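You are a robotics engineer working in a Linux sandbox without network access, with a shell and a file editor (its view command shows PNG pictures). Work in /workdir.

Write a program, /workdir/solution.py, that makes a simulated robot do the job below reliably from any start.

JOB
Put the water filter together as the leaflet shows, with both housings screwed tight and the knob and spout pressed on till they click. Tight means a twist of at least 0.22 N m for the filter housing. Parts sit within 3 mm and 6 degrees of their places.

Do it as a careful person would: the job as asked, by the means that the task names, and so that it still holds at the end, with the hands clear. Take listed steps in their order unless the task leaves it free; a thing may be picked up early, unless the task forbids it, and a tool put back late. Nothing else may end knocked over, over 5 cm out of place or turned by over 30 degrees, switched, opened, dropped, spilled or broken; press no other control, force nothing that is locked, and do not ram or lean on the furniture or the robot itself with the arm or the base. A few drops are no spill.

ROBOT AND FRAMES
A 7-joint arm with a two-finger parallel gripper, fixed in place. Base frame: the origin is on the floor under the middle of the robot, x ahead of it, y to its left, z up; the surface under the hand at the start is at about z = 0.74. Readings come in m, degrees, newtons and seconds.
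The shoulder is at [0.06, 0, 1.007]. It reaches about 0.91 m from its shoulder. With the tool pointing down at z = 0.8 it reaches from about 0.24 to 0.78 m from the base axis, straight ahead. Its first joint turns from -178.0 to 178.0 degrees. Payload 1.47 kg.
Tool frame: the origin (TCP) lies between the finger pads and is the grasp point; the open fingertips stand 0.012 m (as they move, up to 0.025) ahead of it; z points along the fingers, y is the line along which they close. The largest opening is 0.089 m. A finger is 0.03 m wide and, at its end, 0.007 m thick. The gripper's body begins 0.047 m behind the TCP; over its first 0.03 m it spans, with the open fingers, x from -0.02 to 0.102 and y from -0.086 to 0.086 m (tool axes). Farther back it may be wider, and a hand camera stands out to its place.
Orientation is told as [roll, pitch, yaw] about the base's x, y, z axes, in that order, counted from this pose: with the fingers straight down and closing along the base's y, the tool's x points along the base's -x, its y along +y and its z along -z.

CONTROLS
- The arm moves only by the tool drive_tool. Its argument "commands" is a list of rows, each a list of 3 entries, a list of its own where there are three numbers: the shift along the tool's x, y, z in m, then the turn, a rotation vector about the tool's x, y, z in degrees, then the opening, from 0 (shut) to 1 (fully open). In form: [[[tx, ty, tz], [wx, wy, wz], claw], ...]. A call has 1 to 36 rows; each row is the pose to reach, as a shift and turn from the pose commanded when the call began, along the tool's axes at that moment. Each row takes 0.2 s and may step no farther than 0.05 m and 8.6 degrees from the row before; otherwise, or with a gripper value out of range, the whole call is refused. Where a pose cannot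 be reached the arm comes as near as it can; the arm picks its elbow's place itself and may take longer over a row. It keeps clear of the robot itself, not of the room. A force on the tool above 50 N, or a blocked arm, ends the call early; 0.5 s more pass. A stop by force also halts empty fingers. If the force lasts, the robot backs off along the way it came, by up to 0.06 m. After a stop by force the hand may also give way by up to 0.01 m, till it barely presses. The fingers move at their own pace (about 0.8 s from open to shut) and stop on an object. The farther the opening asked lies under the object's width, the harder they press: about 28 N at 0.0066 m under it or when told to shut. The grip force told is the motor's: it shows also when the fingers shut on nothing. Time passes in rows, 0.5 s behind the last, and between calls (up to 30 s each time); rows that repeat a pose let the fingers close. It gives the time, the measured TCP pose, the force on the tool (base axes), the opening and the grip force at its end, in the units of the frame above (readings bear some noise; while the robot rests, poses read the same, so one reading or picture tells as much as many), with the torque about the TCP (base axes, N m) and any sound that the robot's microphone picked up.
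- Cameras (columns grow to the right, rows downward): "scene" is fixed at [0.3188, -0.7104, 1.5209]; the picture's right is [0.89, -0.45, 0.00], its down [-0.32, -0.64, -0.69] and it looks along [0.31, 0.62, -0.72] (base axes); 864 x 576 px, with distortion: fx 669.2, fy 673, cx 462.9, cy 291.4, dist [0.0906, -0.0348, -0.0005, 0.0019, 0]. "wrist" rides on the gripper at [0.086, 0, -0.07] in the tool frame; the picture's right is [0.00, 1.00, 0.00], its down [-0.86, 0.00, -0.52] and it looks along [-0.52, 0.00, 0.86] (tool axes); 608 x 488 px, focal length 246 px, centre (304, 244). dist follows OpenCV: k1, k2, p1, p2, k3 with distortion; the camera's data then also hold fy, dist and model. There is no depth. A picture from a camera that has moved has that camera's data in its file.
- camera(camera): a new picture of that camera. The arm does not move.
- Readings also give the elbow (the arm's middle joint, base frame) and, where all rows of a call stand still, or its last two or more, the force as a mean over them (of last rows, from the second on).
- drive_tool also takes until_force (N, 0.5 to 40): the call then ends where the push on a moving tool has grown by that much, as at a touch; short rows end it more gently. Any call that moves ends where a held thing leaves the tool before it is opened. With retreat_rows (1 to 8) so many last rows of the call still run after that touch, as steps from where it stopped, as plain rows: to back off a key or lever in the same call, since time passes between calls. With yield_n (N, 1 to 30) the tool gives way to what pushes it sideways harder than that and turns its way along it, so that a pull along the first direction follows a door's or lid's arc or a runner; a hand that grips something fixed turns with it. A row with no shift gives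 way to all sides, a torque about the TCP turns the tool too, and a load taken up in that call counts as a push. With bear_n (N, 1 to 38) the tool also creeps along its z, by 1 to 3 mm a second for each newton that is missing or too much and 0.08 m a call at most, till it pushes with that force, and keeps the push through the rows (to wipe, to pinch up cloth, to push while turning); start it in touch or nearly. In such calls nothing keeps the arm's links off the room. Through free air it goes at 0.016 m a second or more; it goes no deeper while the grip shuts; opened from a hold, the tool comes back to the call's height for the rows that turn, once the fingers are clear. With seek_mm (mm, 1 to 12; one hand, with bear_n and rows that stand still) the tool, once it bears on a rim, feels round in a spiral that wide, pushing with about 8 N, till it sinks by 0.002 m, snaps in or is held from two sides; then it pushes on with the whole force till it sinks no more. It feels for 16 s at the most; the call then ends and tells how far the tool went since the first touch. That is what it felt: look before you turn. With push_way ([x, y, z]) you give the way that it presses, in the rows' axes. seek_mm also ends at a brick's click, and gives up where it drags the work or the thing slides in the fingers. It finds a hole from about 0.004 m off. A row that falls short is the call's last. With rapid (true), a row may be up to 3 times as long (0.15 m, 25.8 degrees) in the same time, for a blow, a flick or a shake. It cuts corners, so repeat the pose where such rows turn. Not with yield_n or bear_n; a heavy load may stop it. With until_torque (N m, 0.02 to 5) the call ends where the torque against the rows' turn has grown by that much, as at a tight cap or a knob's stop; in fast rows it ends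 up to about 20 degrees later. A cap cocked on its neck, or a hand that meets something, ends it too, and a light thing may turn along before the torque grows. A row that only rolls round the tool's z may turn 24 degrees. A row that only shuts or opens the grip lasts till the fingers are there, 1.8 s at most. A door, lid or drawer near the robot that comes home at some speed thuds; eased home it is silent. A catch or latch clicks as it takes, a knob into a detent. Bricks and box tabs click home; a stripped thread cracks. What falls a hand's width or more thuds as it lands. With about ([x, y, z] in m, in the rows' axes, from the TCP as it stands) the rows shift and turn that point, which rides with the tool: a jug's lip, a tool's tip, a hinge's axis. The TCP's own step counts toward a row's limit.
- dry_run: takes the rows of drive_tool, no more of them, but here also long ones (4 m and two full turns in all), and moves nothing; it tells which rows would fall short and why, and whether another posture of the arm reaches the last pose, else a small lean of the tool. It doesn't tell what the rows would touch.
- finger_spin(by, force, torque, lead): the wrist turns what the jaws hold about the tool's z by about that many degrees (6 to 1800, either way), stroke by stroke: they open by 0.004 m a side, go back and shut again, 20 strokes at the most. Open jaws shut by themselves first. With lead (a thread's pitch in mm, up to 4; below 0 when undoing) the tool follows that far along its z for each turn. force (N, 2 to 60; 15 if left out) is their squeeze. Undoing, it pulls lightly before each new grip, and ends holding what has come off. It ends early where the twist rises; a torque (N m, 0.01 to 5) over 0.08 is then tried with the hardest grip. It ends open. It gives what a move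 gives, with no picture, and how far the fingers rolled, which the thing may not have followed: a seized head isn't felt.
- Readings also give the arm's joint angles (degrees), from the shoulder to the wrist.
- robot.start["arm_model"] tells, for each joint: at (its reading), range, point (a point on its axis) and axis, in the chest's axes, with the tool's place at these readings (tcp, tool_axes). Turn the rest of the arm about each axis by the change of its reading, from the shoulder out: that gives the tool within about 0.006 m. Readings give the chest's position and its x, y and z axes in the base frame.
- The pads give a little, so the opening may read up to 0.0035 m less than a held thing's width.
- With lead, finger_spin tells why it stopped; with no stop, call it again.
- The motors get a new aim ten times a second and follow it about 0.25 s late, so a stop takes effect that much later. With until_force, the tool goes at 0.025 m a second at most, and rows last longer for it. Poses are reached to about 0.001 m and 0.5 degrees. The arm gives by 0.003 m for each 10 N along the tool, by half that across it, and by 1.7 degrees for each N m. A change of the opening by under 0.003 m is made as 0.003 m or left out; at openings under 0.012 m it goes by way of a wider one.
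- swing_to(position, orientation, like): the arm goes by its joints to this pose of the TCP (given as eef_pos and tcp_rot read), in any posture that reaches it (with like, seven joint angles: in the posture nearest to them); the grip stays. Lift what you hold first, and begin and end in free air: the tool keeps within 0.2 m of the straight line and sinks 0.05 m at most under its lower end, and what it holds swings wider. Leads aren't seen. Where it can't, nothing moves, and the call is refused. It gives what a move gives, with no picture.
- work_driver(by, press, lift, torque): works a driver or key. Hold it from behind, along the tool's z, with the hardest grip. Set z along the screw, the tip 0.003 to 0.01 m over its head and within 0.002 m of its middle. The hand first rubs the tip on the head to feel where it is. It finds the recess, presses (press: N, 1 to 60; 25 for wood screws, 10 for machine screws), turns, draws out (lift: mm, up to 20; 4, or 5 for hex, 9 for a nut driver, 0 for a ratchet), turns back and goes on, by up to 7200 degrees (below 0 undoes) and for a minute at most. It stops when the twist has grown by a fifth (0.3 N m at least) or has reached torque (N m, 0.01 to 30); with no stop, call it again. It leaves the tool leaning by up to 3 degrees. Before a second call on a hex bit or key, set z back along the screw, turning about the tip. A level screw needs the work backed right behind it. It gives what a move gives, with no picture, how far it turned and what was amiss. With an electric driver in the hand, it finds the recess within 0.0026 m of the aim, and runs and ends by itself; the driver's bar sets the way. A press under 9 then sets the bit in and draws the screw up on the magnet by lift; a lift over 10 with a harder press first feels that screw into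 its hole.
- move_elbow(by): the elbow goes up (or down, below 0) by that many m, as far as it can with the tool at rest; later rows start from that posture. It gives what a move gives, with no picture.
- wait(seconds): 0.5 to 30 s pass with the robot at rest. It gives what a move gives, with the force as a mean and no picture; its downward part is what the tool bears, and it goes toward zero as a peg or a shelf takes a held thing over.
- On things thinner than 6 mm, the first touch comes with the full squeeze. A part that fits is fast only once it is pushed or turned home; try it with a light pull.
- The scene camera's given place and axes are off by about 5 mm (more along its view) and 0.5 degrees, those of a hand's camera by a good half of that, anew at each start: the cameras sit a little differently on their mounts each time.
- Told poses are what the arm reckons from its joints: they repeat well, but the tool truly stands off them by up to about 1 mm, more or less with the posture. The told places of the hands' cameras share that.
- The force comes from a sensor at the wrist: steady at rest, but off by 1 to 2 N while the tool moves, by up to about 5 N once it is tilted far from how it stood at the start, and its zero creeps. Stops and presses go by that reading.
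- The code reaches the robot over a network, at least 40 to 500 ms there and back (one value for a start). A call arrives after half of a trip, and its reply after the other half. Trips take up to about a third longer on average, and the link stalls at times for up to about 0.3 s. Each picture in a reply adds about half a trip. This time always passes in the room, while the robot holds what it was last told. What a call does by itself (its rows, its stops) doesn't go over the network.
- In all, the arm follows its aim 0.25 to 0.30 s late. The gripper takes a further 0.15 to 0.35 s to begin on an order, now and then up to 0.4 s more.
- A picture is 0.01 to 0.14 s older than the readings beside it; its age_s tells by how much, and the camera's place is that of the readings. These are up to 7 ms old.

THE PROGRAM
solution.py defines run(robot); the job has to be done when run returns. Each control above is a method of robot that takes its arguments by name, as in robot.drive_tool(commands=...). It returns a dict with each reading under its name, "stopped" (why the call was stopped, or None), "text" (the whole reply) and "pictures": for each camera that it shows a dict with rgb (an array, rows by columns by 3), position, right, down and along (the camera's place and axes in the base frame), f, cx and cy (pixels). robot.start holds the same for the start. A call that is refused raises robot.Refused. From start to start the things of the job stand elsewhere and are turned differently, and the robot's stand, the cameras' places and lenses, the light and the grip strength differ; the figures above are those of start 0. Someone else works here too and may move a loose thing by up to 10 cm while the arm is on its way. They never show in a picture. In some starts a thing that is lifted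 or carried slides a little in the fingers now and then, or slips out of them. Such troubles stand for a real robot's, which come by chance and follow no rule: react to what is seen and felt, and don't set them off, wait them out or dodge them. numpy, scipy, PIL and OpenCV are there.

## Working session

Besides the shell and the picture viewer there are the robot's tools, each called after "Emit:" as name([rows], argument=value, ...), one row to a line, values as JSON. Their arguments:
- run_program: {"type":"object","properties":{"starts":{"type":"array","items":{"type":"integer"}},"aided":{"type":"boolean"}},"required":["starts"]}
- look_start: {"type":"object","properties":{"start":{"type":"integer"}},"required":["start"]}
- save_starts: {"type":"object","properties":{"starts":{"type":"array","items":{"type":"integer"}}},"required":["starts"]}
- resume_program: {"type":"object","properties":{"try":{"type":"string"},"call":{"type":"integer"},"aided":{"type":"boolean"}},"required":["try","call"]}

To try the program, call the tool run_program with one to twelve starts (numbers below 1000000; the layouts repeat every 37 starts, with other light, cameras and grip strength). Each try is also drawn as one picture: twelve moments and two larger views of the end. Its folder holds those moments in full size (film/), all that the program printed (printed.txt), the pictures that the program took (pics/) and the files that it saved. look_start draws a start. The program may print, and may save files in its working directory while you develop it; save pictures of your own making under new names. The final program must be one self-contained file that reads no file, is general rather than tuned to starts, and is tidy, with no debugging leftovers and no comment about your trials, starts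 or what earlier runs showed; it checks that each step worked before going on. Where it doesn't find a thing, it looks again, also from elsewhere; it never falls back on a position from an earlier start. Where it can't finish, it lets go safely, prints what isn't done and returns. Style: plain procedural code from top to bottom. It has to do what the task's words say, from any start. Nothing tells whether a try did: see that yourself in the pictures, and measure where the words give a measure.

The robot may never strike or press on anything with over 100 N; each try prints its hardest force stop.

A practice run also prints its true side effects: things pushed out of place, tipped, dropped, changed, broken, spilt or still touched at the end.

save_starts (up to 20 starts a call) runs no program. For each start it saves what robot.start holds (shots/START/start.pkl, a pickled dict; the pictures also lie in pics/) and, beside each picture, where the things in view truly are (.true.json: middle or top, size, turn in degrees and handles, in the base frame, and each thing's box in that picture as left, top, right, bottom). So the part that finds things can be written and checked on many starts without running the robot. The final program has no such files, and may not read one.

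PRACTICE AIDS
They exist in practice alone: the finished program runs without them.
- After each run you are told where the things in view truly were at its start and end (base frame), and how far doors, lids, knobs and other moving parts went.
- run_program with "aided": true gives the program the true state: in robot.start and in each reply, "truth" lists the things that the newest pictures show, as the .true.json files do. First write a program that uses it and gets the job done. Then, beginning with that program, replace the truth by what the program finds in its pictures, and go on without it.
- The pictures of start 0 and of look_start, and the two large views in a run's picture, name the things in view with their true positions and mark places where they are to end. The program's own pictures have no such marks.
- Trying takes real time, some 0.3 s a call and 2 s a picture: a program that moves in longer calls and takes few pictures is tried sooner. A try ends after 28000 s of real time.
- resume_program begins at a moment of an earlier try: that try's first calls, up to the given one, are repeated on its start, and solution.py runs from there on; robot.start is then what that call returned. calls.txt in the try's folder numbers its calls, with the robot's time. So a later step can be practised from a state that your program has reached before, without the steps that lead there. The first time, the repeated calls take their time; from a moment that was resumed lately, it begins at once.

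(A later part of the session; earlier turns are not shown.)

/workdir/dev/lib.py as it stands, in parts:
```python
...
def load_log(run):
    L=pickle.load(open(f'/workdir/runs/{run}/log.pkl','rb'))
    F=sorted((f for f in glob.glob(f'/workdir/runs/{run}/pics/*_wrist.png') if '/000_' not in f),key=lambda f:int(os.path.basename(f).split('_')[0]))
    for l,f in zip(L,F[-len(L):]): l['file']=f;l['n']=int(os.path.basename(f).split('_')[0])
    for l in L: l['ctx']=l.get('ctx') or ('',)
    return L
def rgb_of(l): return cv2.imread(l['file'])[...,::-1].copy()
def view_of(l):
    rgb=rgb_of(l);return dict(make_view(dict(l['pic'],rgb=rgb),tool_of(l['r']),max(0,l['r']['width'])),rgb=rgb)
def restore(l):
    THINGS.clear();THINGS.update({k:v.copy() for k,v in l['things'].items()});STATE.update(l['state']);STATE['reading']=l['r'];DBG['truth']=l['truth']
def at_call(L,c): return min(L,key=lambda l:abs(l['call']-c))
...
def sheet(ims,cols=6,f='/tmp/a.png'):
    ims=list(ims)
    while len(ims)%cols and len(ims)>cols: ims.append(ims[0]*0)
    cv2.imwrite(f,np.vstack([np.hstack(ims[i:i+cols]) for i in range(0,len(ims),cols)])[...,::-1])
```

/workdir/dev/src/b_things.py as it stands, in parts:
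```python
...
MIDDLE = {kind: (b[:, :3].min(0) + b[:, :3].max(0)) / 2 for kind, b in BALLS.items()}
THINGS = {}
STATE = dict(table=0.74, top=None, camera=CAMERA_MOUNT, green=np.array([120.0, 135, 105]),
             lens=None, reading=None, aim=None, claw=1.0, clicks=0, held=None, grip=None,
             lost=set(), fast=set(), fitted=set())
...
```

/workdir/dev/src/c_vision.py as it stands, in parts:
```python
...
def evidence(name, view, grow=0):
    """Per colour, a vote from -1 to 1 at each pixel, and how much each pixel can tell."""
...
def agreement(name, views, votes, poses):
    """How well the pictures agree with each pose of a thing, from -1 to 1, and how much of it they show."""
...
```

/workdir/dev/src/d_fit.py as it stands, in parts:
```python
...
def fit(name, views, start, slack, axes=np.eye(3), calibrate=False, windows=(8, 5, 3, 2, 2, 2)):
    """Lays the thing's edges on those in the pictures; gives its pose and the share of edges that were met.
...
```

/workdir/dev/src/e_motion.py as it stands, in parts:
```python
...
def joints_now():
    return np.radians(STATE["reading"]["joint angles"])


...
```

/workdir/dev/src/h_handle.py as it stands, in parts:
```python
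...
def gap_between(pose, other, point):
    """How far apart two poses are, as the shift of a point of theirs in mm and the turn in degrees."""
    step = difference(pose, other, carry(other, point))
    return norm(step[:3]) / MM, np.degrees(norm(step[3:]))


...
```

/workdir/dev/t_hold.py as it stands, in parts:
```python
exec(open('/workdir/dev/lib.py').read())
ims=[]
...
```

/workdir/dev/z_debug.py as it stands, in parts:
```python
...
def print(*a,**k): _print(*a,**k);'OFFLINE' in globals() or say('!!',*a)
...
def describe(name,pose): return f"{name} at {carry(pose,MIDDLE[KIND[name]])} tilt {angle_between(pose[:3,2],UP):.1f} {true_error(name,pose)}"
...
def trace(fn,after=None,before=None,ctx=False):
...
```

```bash
cd /workdir; cat > dev/tr.sh <<'E'
# usage: tr.sh run from to
awk -F'[][]' -v a=${2:-0} -v b=${3:-99999} '$2>=a && $2<=b' /workdir/runs/$1/trace.txt | cut -c1-${4:-165} | sed 's/  */ /g; s/drive_tool stopped in row/row/; s/: dF was ask[e]* / /' | uniq -f1
E
for r in "018_start1 40 330" "018_start2 95 135" "018_start3 125 175" "018_start18 40 200" "018_start21 95 135"; do echo "## $r"; bash dev/tr.sh $r | grep -v "is_at\|row [0-9]* z" | head -34; done
```

```text
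## 018_start1 40 330
[51] survey 30s missing [] base [ 0.6402 -0.0997 0.7399] 0.1
[60] inspect 1s first ring at [ 0.5904 -0.3448 0.7539] tilt 0.0 err [ 0.4 0.2 -0.1] true tilt 0 yaw -90.0
[60] plan first ring seat=True 0s cost 1.14 w 0.011/0.022 lean 0 tcp [ 0. 22.4 27.8465] tilt 0 yz -0.00 xz -0.00 spare 0.091
[72] picked met 0.88 w 0.0109 dz -1.4
[74] hold met 0.83/0.83 w 0.0109 d [-0.2 0.5 0.2 0.3 -0.6 -0. ] err [-0.2 -0.1 -0.3] true tilt 0 yaw -90.0
[74] place seat=True 0s tilt 1 yz 0.00 xz 0.01 spare 0.129
[75] swing_to the held thing left the tool; the commanded pose is now the measured o {'heard': 'thud'} z=0.8857 F=[-0.2, -0.3, -0.2] w=0.0
[75] !! ring: the held thing left the tool; the commanded pose is now the measured one
[94] inspect 2s second ring at [ 0.6716 -0.3783 0.7419] tilt 0.0 
[94] plan second ring seat=True 0s cost 1.36 w 0.011/0.022 lean 0 tcp [ 0. 22.4 27.8465] tilt 0 yz 0.00 xz -0.00 spare 0.025
[104] picked met 0.92 w 0.0096 dz -1.3
[106] hold met 0.78/0.78 w 0.0096 d [ 0.9 0.2 -0. 0.1 -1.7 -0. ] err [ 0.3 -0.1 -0.1] true tilt 180 yaw -158.0
[106] place seat=True 0s tilt 2 yz 0.00 xz 0.03 spare 0.161
[111] hold met 0.80/0.80 w 0.0096 d [-0.2 -0.1 0.6 -0.4 0.1 -0. ] err [ 0.2 -0.3 -0.9] true tilt 178 yaw -152.0
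[114] lowered [ 0.6 -0.3 -3.2] F [-0.4, -0.2, 0.7]
[125] inspect 1s second ring at [ 0.6398 -0.0079 0.7699] tilt 0.0 
[125] ===== ring True t=251
[126] find_missing first ring ['first ring']
[149] inspect 3s first ring at [ 0.5903 -0.4347 0.7539] tilt 0.0 
[149] plan first ring seat=True 0s cost 1.09 w 0.011/0.022 lean 0 tcp [ 0. 22.4 27.8465] tilt 0 yz -0.00 xz -0.00 spare 0.040
[161] picked met 0.85 w 0.0109 dz -1.4
[163] hold met 0.80/0.80 w 0.0109 d [-0.1 0.5 0.2 0.3 -0.7 -0. ] 
[163] place seat=True 0s tilt 1 yz 0.01 xz 0.01 spare 0.124
[167] hold met 0.81/0.81 w 0.0109 d [-0.2 -0.1 0.4 -0.4 0.1 -0. ] 
[170] lowered [ 0.7 0.4 -2.9] F [-0.6, 0.0, 0.7]
[180] inspect 1s first ring at [ 0.6407 -0.0956 0.7699] tilt 0.0 
[180] ===== ring True t=348
[192] inspect 1s white cartridge at [ 0.5494 -0.167 0.7874] tilt 0.0 
[192] plan white cartridge seat=True 3s cost 0.01 w 0.038/0.054 lean 0 tcp [ 0. 0. 70.0413] tilt 0 yz -0.00 xz -0.00 spare 0.203
[203] picked met 0.74 w 0.0381 dz 0.5
[205] hold met 0.64/0.64 w 0.0381 d [-0.1 0.1 -0.5 0.1 0.1 -0. ] 
[205] place seat=True 0s tilt 0 yz -0.00 xz 0.00 spare 0.135
[209] hold met 0.67/0.67 w 0.0375 d [-0.6 0.1 -0.3 0.1 -0. 0. ] 
[213] lowered [ 0.7 0. -0.5] F [-0.6, 0.3, 0.9]
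## 018_start2 95 135
[104] inspect 1s first ring at [ 0.5397 -0.2348 0.7546] tilt 0.0 err [-0.3 0.2 0.6] true tilt 0 yaw -90.0
[104] plan first ring seat=True 0s cost 1.07 w 0.011/0.022 lean 0 tcp [ 0. 22.4 27.8465] tilt 0 yz -0.00 xz -0.00 spare 0.190
[117] picked met 0.82 w 0.0107 dz -2.4
[119] hold met 0.77/0.77 w 0.0107 d [-0.1 0.1 0.2 0.2 -0.3 0. ] err [-0.7 -0.2 0.7] true tilt 0 yaw -89.0
[119] !! ring: no place for the held part
[122] hold met 0.77/0.77 w 0.0107 d [-0.2 0.1 0.3 0.2 -0.1 -0. ] err [-0.9 -0. 0.5] true tilt 0 yaw -89.0
[122] !! ring: no place for the held part
[125] hold met 0.80/0.80 w 0.0107 d [-0. 0. 0.1 0.1 -0.2 -0. ] err [-0.9 -0. 0.5] true tilt 0 yaw -89.0
[125] !! ring: no place for the held part
[128] hold met 0.79/0.79 w 0.0107 d [ 0.1 -0. -0. -0. -0.1 -0. ] err [-0.9 -0. 0.5] true tilt 0 yaw -89.0
[128] !! ring: no place for the held part
[131] hold met 0.79/0.79 w 0.0107 d [-0. -0. 0.1 0. -0.1 -0. ] err [-0.9 -0. 0.5] true tilt 0 yaw -89.0
[131] !! ring: no place for the held part
[134] hold met 0.79/0.79 w 0.0107 d [-0. -0. 0.1 0.1 -0. -0. ] err [-0.9 -0. 0.5] true tilt 0 yaw -89.0
[134] !! ring: no place for the held part
## 018_start3 125 175
[127] lowered [ 0.1 0.2 -2.9] F [-1.0, 0.0, 1.3]
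[139] inspect 1s second ring at [0.5891 0.1046 0.7694] tilt 0.0 err [-0.9 0.6 -0.6] true tilt 0 yaw -92.0
[139] ===== ring True t=231
[151] inspect 1s white cartridge at [0.4519 0.2803 0.7869] tilt 0.0 err [-0.1 0.3 -0.1] true tilt 0 yaw 52.0
[151] plan white cartridge seat=True 3s cost 0.01 w 0.038/0.054 lean 0 tcp [ 0. 0. 70.0413] tilt 0 yz -0.00 xz 0.00 spare 0.238
[158] !! white cartridge: the white cartridge is no longer where it was
[169] inspect 1s white cartridge at [0.4515 0.2806 0.7869] tilt 0.0 err [-0.5 0.6 -0.1] true tilt 0 yaw 52.0
[169] plan white cartridge seat=True 3s cost 0.01 w 0.038/0.054 lean 0 tcp [ 0. 0. 70.0413] tilt 0 yz -0.00 xz 0.00 spare 0.238
## 018_start18 40 200
[51] survey 32s missing [] base [0.5895 0.3506 0.7399] 0.1
[60] inspect 1s second ring at [0.5402 0.1057 0.7539] tilt 0.0 err [ 0.2 0.7 -0.1] true tilt 0 yaw -90.0
[71] inspect 2s spout at [0.5245 0.2002 0.7623] tilt 93.3 err [ 0.5 -0.6 -0.8] true tilt 93 yaw -177.0
[71] plan spout seat=False 4s None
[83] inspect 2s spout at [0.5248 0.1997 0.7629] tilt 93.3 err [ 0.8 -1. -0.2] true tilt 93 yaw -177.0
[83] plan spout seat=False 4s None
[94] inspect 1s first ring at [0.5401 0.0157 0.754 ] tilt 0.0 err [ 0.1 0.7 -0. ] true tilt 0 yaw -90.0
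[94] plan first ring seat=False 0s cost 1.67 w 0.011/0.022 lean 0 tcp [ 0. 22.4 27.8465] tilt 0 yz -0.00 xz -0.00 spare 0.243
[107] picked met 0.86 w 0.0106 dz -1.4
[109] hold met 0.80/0.80 w 0.0106 d [-0.2 0.2 0.9 1. -0.5 -0. ] err [-0.5 0.6 -0.3] true tilt 0 yaw -90.0
[109] place seat=False 0s tilt 1 yz 0.02 xz 0.01 spare 0.217
[113] hold met 0.79/0.79 w 0.0106 d [ 0.3 0. -0.3 -0.2 -0.3 -0. ] err [-0.6 0.4 -0.3] true tilt 1 yaw -91.0
[117] lowered [ 0.4 -0. -1. ] F [-0.4, 0.3, 1.2]
[130] inspect 1s second ring at [0.5403 0.1058 0.7539] tilt 0.0 err [ 0.3 0.8 -0.1] true tilt 0 yaw -90.0
[142] inspect 2s spout at [0.5249 0.2002 0.7624] tilt 93.0 err [ 0.9 -0.6 -0.5] true tilt 93 yaw -177.0
[142] plan spout seat=False 4s None
[154] inspect 2s spout at [0.5245 0.1997 0.7629] tilt 93.1 err [ 0.6 -1. -0.2] true tilt 93 yaw -177.0
[154] plan spout seat=False 3s None
[165] inspect 1s knob at [0.6598 0.2161 0.7499] tilt 0.0 err [-0.2 1.1 -0.1] true tilt 0 yaw 75.0
[165] plan knob seat=False 0s cost 1.55 w 0.030/0.046 lean 0 tcp [ 0. 0. 32.6297] tilt 0 yz 0.00 xz 0.00 spare 0.085
[174] picked met 0.65 w 0.0296 dz 0.3
[176] hold met 0.61/0.61 w 0.0296 d [-0. 0. 0.8 0. -1.1 0. ] err [-0.3 0.6 -0.2] true tilt 0 yaw 75.0
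[176] place seat=False 0s tilt 0 yz 0.00 xz 0.00 spare 0.343
[181] hold met 0.64/0.64 w 0.0296 d [ 0.3 0. 1. 0. -2. 0. ] err [-0.3 -0. 0.4] true tilt 0 yaw 70.0
[185] lowered [0.1 0.3 0.4] F [0.1, -0.3, 0.4]
[196] inspect 1s second ring at [0.5401 0.1058 0.754 ] tilt 0.0 err [ 0.1 0.8 -0. ] true tilt 0 yaw -90.0
## 018_start21 95 135
[106] inspect 1s second ring at [ 0.4969 -0.4944 0.7553] tilt 12.6 err [0.9 0.6 0.3] true tilt 167 yaw -69.0
[106] plan second ring seat=True 0s cost 0.70 w 0.011/0.022 lean 0 tcp [ 0. 22.4 27.8465] tilt 13 yz 0.19 xz 0.11 spare 0.058
[118] picked met 0.74 w 0.0104 dz -6.7
[120] hold met 0.79/0.79 w 0.0104 d [-0.2 -0.6 1.2 -0.1 0.1 -0. ] err [ 0.7 0.4 -1. ] true tilt 167 yaw -69.0
[120] !! ring: no place for the held part
[123] hold met 0.80/0.80 w 0.0104 d [-0. -0. 0.2 0.1 -0.2 -0. ] err [ 0.7 0.4 -1. ] true tilt 167 yaw -69.0
[123] !! ring: no place for the held part
[126] hold met 0.79/0.79 w 0.0104 d [-0.1 -0. 0.2 0.1 -0.1 -0. ] err [ 0.7 0.4 -1. ] true tilt 167 yaw -69.0
[126] !! ring: no place for the held part
[129] hold met 0.79/0.79 w 0.0104 d [-0.1 -0.1 0.2 0.1 -0. -0. ] err [ 0.7 0.4 -1. ] true tilt 167 yaw -69.0
[129] !! ring: no place for the held part
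[132] hold met 0.80/0.80 w 0.0104 d [-0.1 -0.1 0.2 0. -0.1 -0. ] err [ 0.7 0.4 -1. ] true tilt 167 yaw -69.0
[132] !! ring: no place for the held part
[135] hold met 0.79/0.79 w 0.0104 d [-0.1 -0.1 0.2 0.1 -0.1 -0. ] err [ 0.7 0.4 -1. ] true tilt 167 yaw -69.0
[135] !! ring: no place for the held part
```

```bash
cd /workdir; bash dev/tr.sh 018_start1 214 400 | grep -v "is_at\|row [0-9]* z" | head -30; tail -8 runs/018_start1/calls.txt; cat > /tmp/t9.py <<'E'
exec(open('/workdir/dev/lib.py').read())
ims=[]
L=load_log('018_start3');l=at_call(L,158);restore(l);v=view_of(l);n='white cartridge'
pose,met=fit(n,[v],THINGS[n],(1,1,.1,.1,.1,.5),windows=(5,3,2,2));print(met,agreement(n,[v],[evidence(n,v,1)],pose),gap_between(pose,THINGS[n],MIDDLE[n]))
ims+=[v['rgb'],np.repeat((v['maps']['white']*255).astype(np.uint8)[...,None],3,2)]
L=load_log('018_start1');l=L[-1];restore(l);print(l['call'],l['r']['joint angles'],STATE['lost'],[describe(n,THINGS[n]) for n in THINGS if 'housing' in n])
ims+=[rgb_of(l)]
sheet(ims,3)
E
python3 /tmp/t9.py
```

```text
[225] inspect 1s white cartridge at [ 0.6403 -0.0076 0.8295] tilt 0.0 
[225] ===== white cartridge True t=428
[237] inspect 1s black cartridge at [ 0.4735 -0.0692 0.7874] tilt 0.0 
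[237] plan black cartridge seat=True 3s cost 0.01 w 0.038/0.054 lean 0 tcp [ 0. 0. 70.0413] tilt 0 yz 0.00 xz 0.00 spare 0.300
[249] picked met 0.76 w 0.0381 dz 0.2
[251] hold met 0.48/0.59 w 0.0381 d [-0.5 0. -3.4 -0. 1.8 0. ] TAKEN [ 7.1 0.1 12.7 0. -10.7 0. ] 
[251] place seat=True 0s tilt 11 yz 0.00 xz 0.19 spare 0.181
[255] hold met 0.58/0.58 w 0.0375 d [-0.5 0. 0.1 0. 0. 0. ] 
[259] lowered [-0. 0.4 7.6] F [-0.4, -0.1, -0.1]
[271] inspect 1s black cartridge at [ 0.6399 -0.0955 0.8289] tilt 0.2 
[271] ===== black cartridge True t=509
[283] inspect 2s first housing at [0.6979 0.0822 0.7678] tilt 90.0 
[283] plan first housing seat=True 2s cost 1.52 w 0.056/0.072 lean 90 tcp [ 5.572 0. 44.75 ] tilt 0 yz 0.00 xz 0.00 spare 0.092
[292] picked met 0.55 w 0.0539 dz 0.1
[294] hold met 0.57/0.57 w 0.0539 d [ 0.2 0.1 -0.2 -0. 1. -0.1] 
[294] place seat=True 0s tilt 90 yz -0.00 xz 1.00 spare 0.283
[299] hold met 0.68/0.68 w 0.0539 d [ 0.1 0. -0.5 -0. 1.3 -0.2] 
[303] lowered [0.1 0.1 1. ] F [0.0, 0.0, 0.2]
[306] !! housing: the first housing could not be measured
[327] ===== housing False t=878
[327] !! not done: housing
[327] !! cpu 324 pics 55
320 771.9 s drive_tool
321 797.6 s wait
322 798.8 s drive_tool
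323 824.0 s wait
324 825.1 s drive_tool
325 850.7 s wait
326 851.9 s drive_tool
327 878.2 s wait
0.78218776 (np.float32(0.11317276), array(1., dtype=float32)) (np.float64(0.18328788693882256), np.float64(0.018751150582526105))
299 [1.6, 14.1, 13.7, 136.6, -132.0, 71.4, 156.2] set() ['second housing at [0.7364 0.3164 0.7678] tilt 90.0 ']
```

View /tmp/a.png

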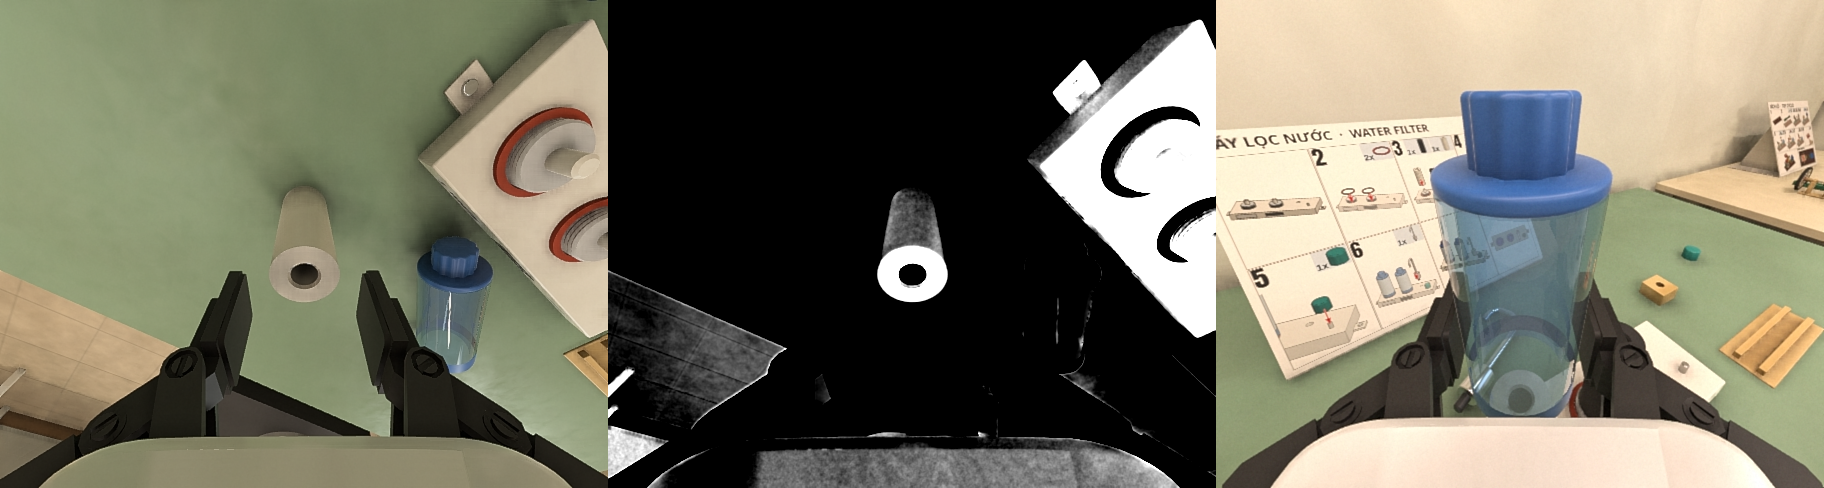

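View /workdir/runs/018_start1/film.png

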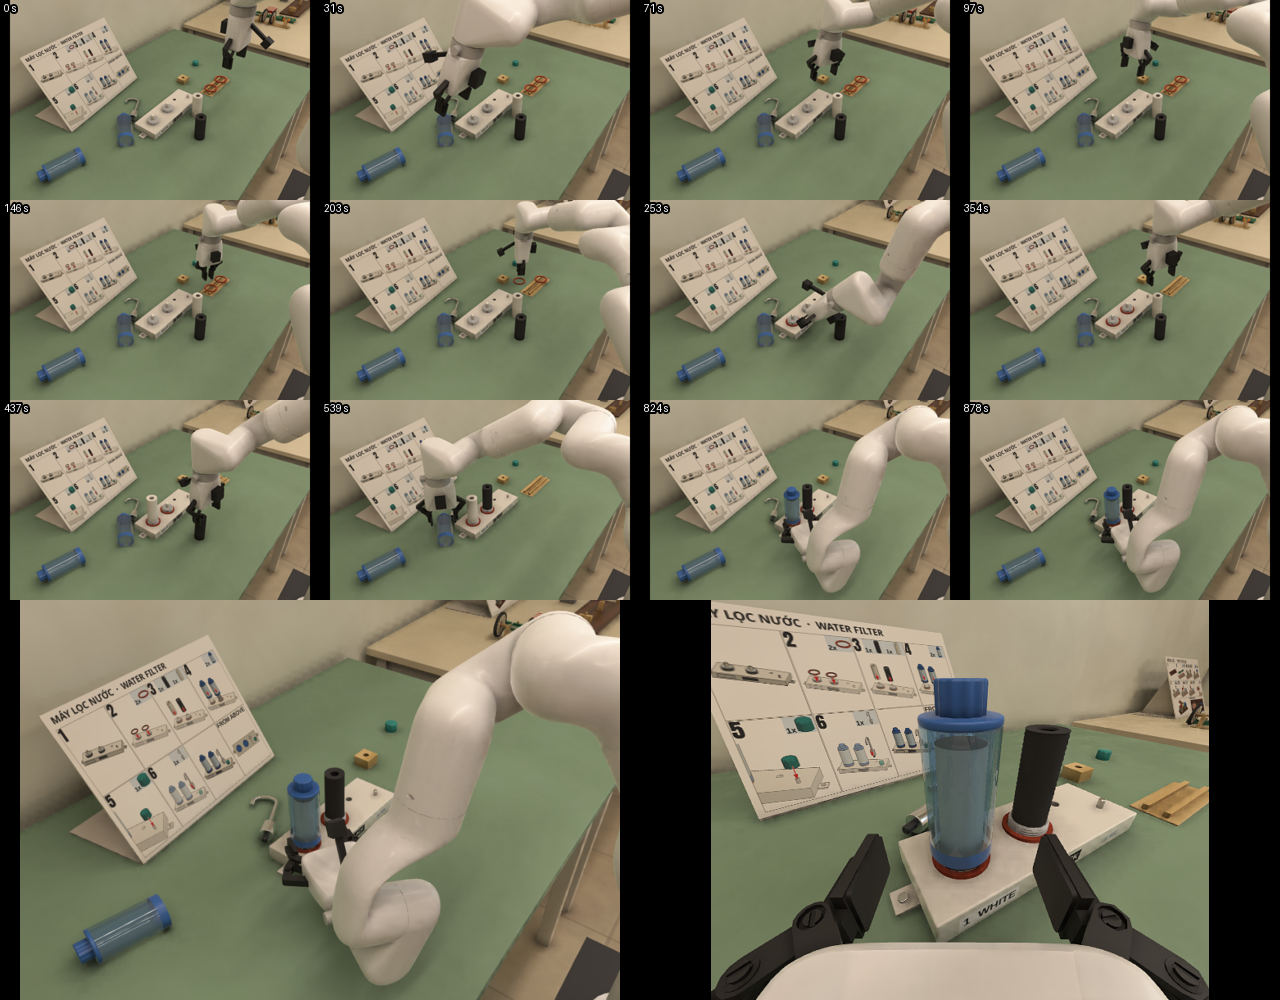

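```bash
cd /workdir && wc -l dev/src/* && cat dev/src/a_geometry.py dev/src/b_things.py
```

```text
  160 dev/src/a_geometry.py
  171 dev/src/b_things.py
  224 dev/src/c_vision.py
  129 dev/src/d_fit.py
  236 dev/src/e_motion.py
  111 dev/src/f_survey.py
  149 dev/src/g_plan.py
  155 dev/src/h_handle.py
  167 dev/src/i_job.py
 1502 total
"""Assembles the water filter: rings, cartridges, housings, knob and spout, in the leaflet's order.

Every thing is found with the wrist camera, every move is checked against a model of the table,
and every step is confirmed by a picture, a force or a sound before the next one begins.
Lengths are in metres and poses are 4 x 4 matrices in the base frame, unless said otherwise.
"""
import warnings

import cv2
import numpy as np
from scipy.ndimage import map_coordinates
from scipy.spatial.transform import Rotation

warnings.filterwarnings("ignore", message="Gimbal lock")
inv, norm = np.linalg.inv, np.linalg.norm
X, Y, Z = 0, 1, 2
MM = 0.001
UP = np.array([0.0, 0.0, 1.0])
RANDOM = np.random.default_rng(0)


# ---------------------------------------------------------------- poses

def rotation(axis, angle):
    """Rotation matrices about a coordinate axis; the angles are in radians."""
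    angle = np.asarray(angle, float)
    i, j = (axis + 1) % 3, (axis + 2) % 3
    matrix = np.zeros(angle.shape + (3, 3))
    matrix[..., axis, axis] = 1
    matrix[..., i, i] = matrix[..., j, j] = np.cos(angle)
    matrix[..., j, i] = np.sin(angle)
    matrix[..., i, j] = -matrix[..., j, i]
    return matrix


def frame(axes=np.eye(3), place=(0, 0, 0)):
    axes, place = np.asarray(axes, float), np.asarray(place, float)
    pose = np.zeros(np.broadcast_shapes(axes.shape[:-2], place.shape[:-1]) + (4, 4))
    pose[..., :3, :3], pose[..., :3, 3], pose[..., 3, 3] = axes, place, 1
    return pose


def shift(x=0.0, y=0.0, z=0.0):
    return frame(place=np.stack(np.broadcast_arrays(x, y, z), -1))


def turn(axis, degrees):
    return frame(rotation(axis, np.radians(degrees)))


def nudge(step, pivot):
    """The motion that shifts by step[:3] and turns by the rotation vector step[3:] about pivot."""
    step = np.asarray(step, float)
    axes = Rotation.from_rotvec(step[..., 3:]).as_matrix()
    return frame(axes, pivot + step[..., :3] - axes @ pivot)


def difference(pose, other, pivot):
    """The step for which nudge(step, pivot) takes other to pose."""
    motion = pose @ inv(other)
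    return np.r_[carry(motion, pivot) - pivot, Rotation.from_matrix(motion[:3, :3]).as_rotvec()]


def carry(pose, points):
    """Points, given in the frame of a pose or of each of many poses, in the outer frame."""
    moved = np.asarray(points, float) @ np.swapaxes(pose[..., :3, :3], -1, -2)
    return moved + (pose[..., :3, 3] if np.ndim(points) == 1 else pose[..., None, :3, 3])


def unit(vector):
    return vector / (norm(vector, axis=-1, keepdims=True) + 1e-12)


def angle_between(a, b):
    return np.degrees(np.arccos(np.clip(np.sum(unit(a) * unit(b), -1), -1, 1)))


def heading(vector):
    return np.degrees(np.arctan2(vector[..., 1], vector[..., 0]))


def wrap(degrees):
    return (degrees + 180) % 360 - 180


def along(direction, place=(0, 0, 0)):
    """A pose whose z lies along direction and whose x is level."""
    z = unit(np.asarray(direction, float))
    x = unit(np.cross(UP, z)) if abs(z[2]) < 0.9999 else np.array([1.0, 0, 0])
    return frame(np.c_[x, np.cross(z, x), z], place)


# ---------------------------------------------------------------- the arm

SHOULDER = np.array([0.06, 0.0, 1.007])
UPPER_ARM = np.array([0.0525, 0.0, 0.293])
FOREARM = np.array([-0.0775, 0.0, 0.3425])
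WRIST_TO_TOOL = np.array([-0.076, 0.0, 0.2468])
JOINT_RANGE = np.radians([[-175, 175], [-116, 118], [-175, 175], [-3, 181], [-175, 175], [-95, 178], [-175, 175]])
STRETCH = 0.647
JOINT_STIFFNESS = np.array([1500, 1500, 1000, 1000, 1000, 800, 800.0])
TOOL_DOWN = np.diag([-1.0, 1.0, -1.0])


def arm_chain(joints):
    """The elbow, the wrist and the tool pose for joint angles in radians."""
    q = np.moveaxis(joints, -1, 0)
    axes = rotation(Z, q[0]) @ rotation(Y, q[1]) @ rotation(Z, q[2])
    elbow = SHOULDER + axes @ UPPER_ARM
    axes = axes @ rotation(Y, q[3])
    wrist = elbow + axes @ FOREARM
    axes = axes @ rotation(Z, q[4]) @ rotation(Y, q[5])
    return elbow, wrist, frame(axes @ rotation(Z, q[6] + np.pi), wrist + axes @ WRIST_TO_TOOL)


def spare_reach(tool):
    """How much farther the arm could stretch with the tool at these poses."""
    out = tool[..., :3, 3] - WRIST_TO_TOOL[2] * tool[..., :3, 2] - SHOULDER
    lengthwise = np.sum(out * tool[..., :3, 2], -1)
    across = np.sqrt(np.maximum(np.sum(out * out, -1) - lengthwise ** 2, 0))
    return STRETCH - np.hypot(lengthwise, across + WRIST_TO_TOOL[0])


def postures(tool):
    """All joint angles that reach a tool pose, for every second degree of the last joint."""
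    q7 = np.radians(np.arange(-168, 169, 2.0))
    hand = tool[:3, :3] @ rotation(Z, -q7 - np.pi)
    wrist = tool[:3, 3] - hand @ WRIST_TO_TOOL - SHOULDER
    reach, a, b = norm(wrist, axis=-1), norm(UPPER_ARM), norm(FOREARM)
    q4 = np.arccos(np.clip((reach ** 2 - a * a - b * b) / (2 * a * b), -1, 1))
    q4 += np.arctan2(UPPER_ARM[0], UPPER_ARM[2]) - np.arctan2(FOREARM[0], FOREARM[2])
    in_forearm = rotation(Y, -q4) @ UPPER_ARM + FOREARM
    in_hand = np.einsum("nji,nj->ni", hand, wrist)
    sine = -in_hand[:, 1] / in_forearm[:, 0]
    possible = (reach < STRETCH) & (np.abs(sine) < 1)
    first = np.arcsin(np.clip(sine, -1, 1))
    found = []
    for q5 in (first, np.pi - first):
        q6 = np.arctan2(in_forearm[:, 0] * np.cos(q5), in_forearm[:, 2]) - np.arctan2(in_hand[:, 0], in_hand[:, 2])
        upper = hand @ rotation(Y, -q6) @ rotation(Z, -q5) @ rotation(Y, -q4)
        q1, q3 = np.arctan2(upper[:, 1, 2], upper[:, 0, 2]), np.arctan2(upper[:, 2, 1], -upper[:, 2, 0])
        q2 = np.arccos(np.clip(upper[:, 2, 2], -1, 1))
        for shoulder in ((q1, q2, q3), (q1 + np.pi, -q2, q3 + np.pi)):
            q = (np.stack(shoulder + (q4, q5, q6, q7), -1) + np.pi) % (2 * np.pi) - np.pi
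            inside = ((q > JOINT_RANGE[:, 0] + 0.1) & (q < JOINT_RANGE[:, 1] - 0.1)).all(1)
            found.append(q[possible & inside & (np.abs(q[:, 2]) < 1.6)])
    return np.concatenate(found)


def compliance(joints):
    """How far the tool gives way (shift, turn) under a force and a torque at the TCP."""
    tool = arm_chain(joints)[2]
    moved = arm_chain(joints + 1e-6 * np.eye(7))[2]
    jacobian = np.array([difference(pose, tool, tool[:3, 3]) for pose in moved]).T / 1e-6
    give = jacobian @ np.diag(1 / JOINT_STIFFNESS) @ jacobian.T
    give[:3, :3] += tool[:3, :3] @ np.diag([0.15 * MM, 0.15 * MM, 0.3 * MM]) @ tool[:3, :3].T
    give[3:, 3:] += 0.02 * np.eye(3)
    return give


# ---------------------------------------------------------------- shapes (given in mm)

def box(middle, size, colour, tip=np.eye(4)):
    return dict(pose=shift(*np.multiply(middle, MM)) @ tip, half=np.multiply(size, MM / 2), bore=None, colour=colour)


def rod(start, end, radius, colour, bore=0.0):
    start, end = np.multiply(start, MM), np.multiply(end, MM)
    half = np.array([radius * MM, radius * MM, norm(end - start) / 2])
    return dict(pose=along(end - start, (start + end) / 2), half=half, bore=bore * MM, colour=colour)


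def post(x, y, low, high, radius, colour, bore=0.0):
    return rod((x, y, low), (x, y, high), radius, colour, bore)


OUTER_BOSS, INNER_BOSS, SPOUT_HOLE, STEM = (0, 92), (0, 4), (18, -66), (-18, -110)
BASE_TOP = 28
HOOK = [(0, 0, 50), (0, 0, 127), (3.2, 0, 139), (12, 0, 147.7), (24, 0, 150.9),
        (37.5, 0, 150.9), (44.5, 0, 149), (49.6, 0, 144), (51.5, 0, 137), (51.5, 0, 120)]
SHAPES = {
    "base": [box((0, 0, 13.65), (99.3, 279.1, 27.3), "white"),
             post(*OUTER_BOSS, 28, 40.5, 22, "white"), post(*OUTER_BOSS, 40.5, 62, 7, "white"),
             post(*INNER_BOSS, 28, 40.5, 22, "white"), post(*INNER_BOSS, 40.5, 62, 7, "white"),
             post(*SPOUT_HOLE, 27.3, 27.6, 6.6, "hole"), post(*STEM, 28, 42, 3, "metal"),
             box((0, 0, 2), (24, 320, 4), None)],
    "leaflet": [box((75, 0, 129), (297, 420, 3), "paper", turn(Y, -60)), box((95, 0, 2), (185, 420, 4), None)],
    "rack": [box((0, 0, 1.5), (59, 170, 3), "wood"),
             box((13, 0, 7.5), (7.5, 130, 9), "wood"), box((-13, 0, 7.5), (7.5, 130, 9), "wood")],
    "block": [box((0, 0, 12), (40, 40, 24), "wood")],
    "ring": [post(0, 0, 0, 4, 28, "red", bore=22.35)],
    "white cartridge": [post(0, 0, 0, 95, 19, "white", bore=7.5)],
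    "black cartridge": [post(0, 0, 0, 95, 19, "black", bore=7.5)],
    "housing": [post(0, 0, 0, 14, 28, "deep blue", bore=22.5), post(0, 0, 14, 110, 27, "blue", bore=22.5),
                post(0, 0, 110, 114, 28, "deep blue"), post(0, 0, 114, 134, 16.2, "deep blue")],
    "knob": [post(0, 0, 0, 20, 14.9, "teal")],
    "spout": [post(0, 0, 0, 15.5, 5.8, "black"), post(0, 0, 15.5, 50, 13.3, "metal")]
             + [rod(a, b, 4.2, "metal") for a, b in zip(HOOK, HOOK[1:])],
}
CAMERA_MOUNT = frame(np.c_[[0, 1, 0], [-0.8557, 0, -0.5174], [-0.5174, 0, 0.8557]], (0.086, 0, -0.07))
FULL_OPENING = 0.0889
BACK_OF_HAND = [box((0, 0, -113), (72, 100, 74), None), box((-45, 0, -95), (26, 34, 36), None),
                box((93, 0, -80), (32, 28, 32), None), rod((37, 0, -118), (88, 0, -85), 8, None),
                post(0, 0, -200, -150, 42, None), box((0, 0, -170), (36, 130, 36), None)]


def fingertip(opening):
    """How far the fingertips stand ahead of the TCP."""
    return 0.012 + 0.055 * (np.sqrt(1 - ((opening / 2 - 0.009) / 0.055) ** 2) - 0.7644)


def hand_shape(opening):
    inner, tip = opening / MM / 2, fingertip(opening) / MM
    solids = [box((0, 0, -62), (50, 96, 30), None)]
    for side in (1, -1):
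        solids += [box((0, side * (inner + 3.5), tip - 20), (30, 7, 40), None),
                   box((0, side * (inner + 9.5), tip - 24), (16, 6.5, 34), None),
                   box((0, side * (inner + 11), tip - 47), (27, 19, 15), None),
                   rod((0, side * (inner + 14), tip - 50), (0, side * (inner + 33), tip - 80), 9, None),
                   rod((0, side * (inner + 9), tip - 50), (0, side * 20, -62), 11, None)]
    return solids


def place(solids, pose):
    return [dict(solid, pose=pose @ solid["pose"]) for solid in solids]


def balls(solids, grain, spacing):
    """Spheres that line the solids from within, as rows of x, y, z and radius."""
    rows = []
    for solid in solids:
        half, bore = solid["half"], solid["bore"]
        radius = min(half.min(), grain, (half[0] - bore) / 2 if bore else 1)
        pitch = max(2 * radius, spacing)
        steps = [np.linspace(radius - h, h - radius, int(np.ceil(2 * (h - radius) / pitch - 1e-6)) + 1) for h in half]
        if bore is None:
            points = np.stack(np.meshgrid(*steps), -1).reshape(-1, 3)
        else:
            count = max(int(np.ceil(2 * np.pi * (half[0] - radius) / pitch)), 1)
            circle = rotation(Z, np.arange(count) * 2 * np.pi / count) @ [half[0] - radius, 0, 0]
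            points = (circle[:, None] + steps[2][:, None] * UP).reshape(-1, 3)
        rows.append(np.c_[carry(solid["pose"], points), np.full(len(points), radius)])
    return np.vstack(rows)


def hand_balls(opening):
    corners = [(x, side * (opening / 2 + y), fingertip(opening), 0)
               for x in (-0.015, 0.015) for y in (0, 0.007) for side in (1, -1)]
    return np.vstack([balls(hand_shape(opening) + BACK_OF_HAND, 0.018, 0.011), corners])


def distance(solids, points, limit=0.06):
    """The signed distance from each point to the nearest solid, at most limit."""
    flat = np.asarray(points, np.float32).reshape(-1, 3)
    nearest = np.full(len(flat), limit, np.float32)
    x, y, z = np.ascontiguousarray(flat.T)
    for solid in solids:
        axes, middle, half = solid["pose"][:3, :3], solid["pose"][:3, 3], solid["half"]
        low, high = middle - np.abs(axes) @ half - limit, middle + np.abs(axes) @ half + limit
        near = np.flatnonzero((z < high[2]) & (x > low[0]) & (x < high[0]) & (y > low[1]) & (y < high[1]))
        if len(near):
            a, b, c = np.abs(axes.T @ (flat[near] - middle).T)
            if solid["bore"] is None:
                gaps = np.array([a - half[0], b - half[1], c - half[2]])
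            else:
                radial = np.hypot(a, b)
                gaps = np.array([np.maximum(radial - half[0], (solid["bore"] or -1) - radial), c - half[2]])
            signed = norm(np.maximum(gaps, 0), axis=0) + np.minimum(gaps.max(0), 0)
            nearest[near] = np.minimum(nearest[near], signed)
    return nearest.reshape(np.shape(points)[:-1])


# ---------------------------------------------------------------- what is known of the table

KIND = {"leaflet": "leaflet", "base": "base", "rack": "rack", "block": "block",
        "first housing": "housing", "second housing": "housing", "knob": "knob",
        "first ring": "ring", "second ring": "ring", "black cartridge": "black cartridge",
        "white cartridge": "white cartridge", "spout": "spout"}
BALLS = {kind: balls([s for s in solids if s["colour"]], 0.015, 0.009) for kind, solids in SHAPES.items()}
MIDDLE = {kind: (b[:, :3].min(0) + b[:, :3].max(0)) / 2 for kind, b in BALLS.items()}
THINGS = {}
STATE = dict(table=0.74, top=None, camera=CAMERA_MOUNT, green=np.array([120.0, 135, 105]),
             lens=None, reading=None, aim=None, claw=1.0, clicks=0, held=None, grip=None,
             lost=set(), fast=set(), fitted=set())


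def middle_of(name):
    return carry(THINGS[name], MIDDLE[KIND[name]])


def points_of(name):
    return carry(THINGS[name], BALLS[KIND[name]][:, :3])


def solids_of(name):
    return place(SHAPES[KIND[name]], THINGS[name])


def obstacles(*but):
    return [solid for name in THINGS if name not in but for solid in solids_of(name)]


def clearance(spheres, poses, solids, limit=0.03):
    """The least gap between the spheres, carried to each pose, and the solids or the table."""
    points = carry(poses, spheres[:, :3])
    gaps = np.minimum(distance(solids, points, limit + spheres[:, 3].max()), points[..., 2] - STATE["table"])
    return np.minimum((gaps - spheres[:, 3]).min(-1), limit)


def on_table(points):
    """How far inside the table's edge the points lie."""
    edges = unit(np.roll(STATE["top"], -1, 0) - STATE["top"])
    offsets = points[..., None, :2] - STATE["top"]
    return (edges[:, 0] * offsets[..., 1] - edges[:, 1] * offsets[..., 0]).min(-1)


def rest_poses(kind):
    """The ways a thing can rest on a level top, with its middle over the origin."""
    tips = [np.eye(4)]
    if kind in ("white cartridge", "black cartridge", "housing", "knob"):
        tips.append(turn(X, 90))
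    if kind == "spout":
        tips = [turn(X, 93.6), turn(X, 93.6) @ turn(Z, 180)]
    poses = []
    for tip in tips:
        points = carry(tip, BALLS[kind][:, :3])
        x, y, _ = carry(tip, MIDDLE[kind])
        poses.append(shift(-x, -y, -(points[:, 2] - BALLS[kind][:, 3]).min()) @ tip)
    return poses
```

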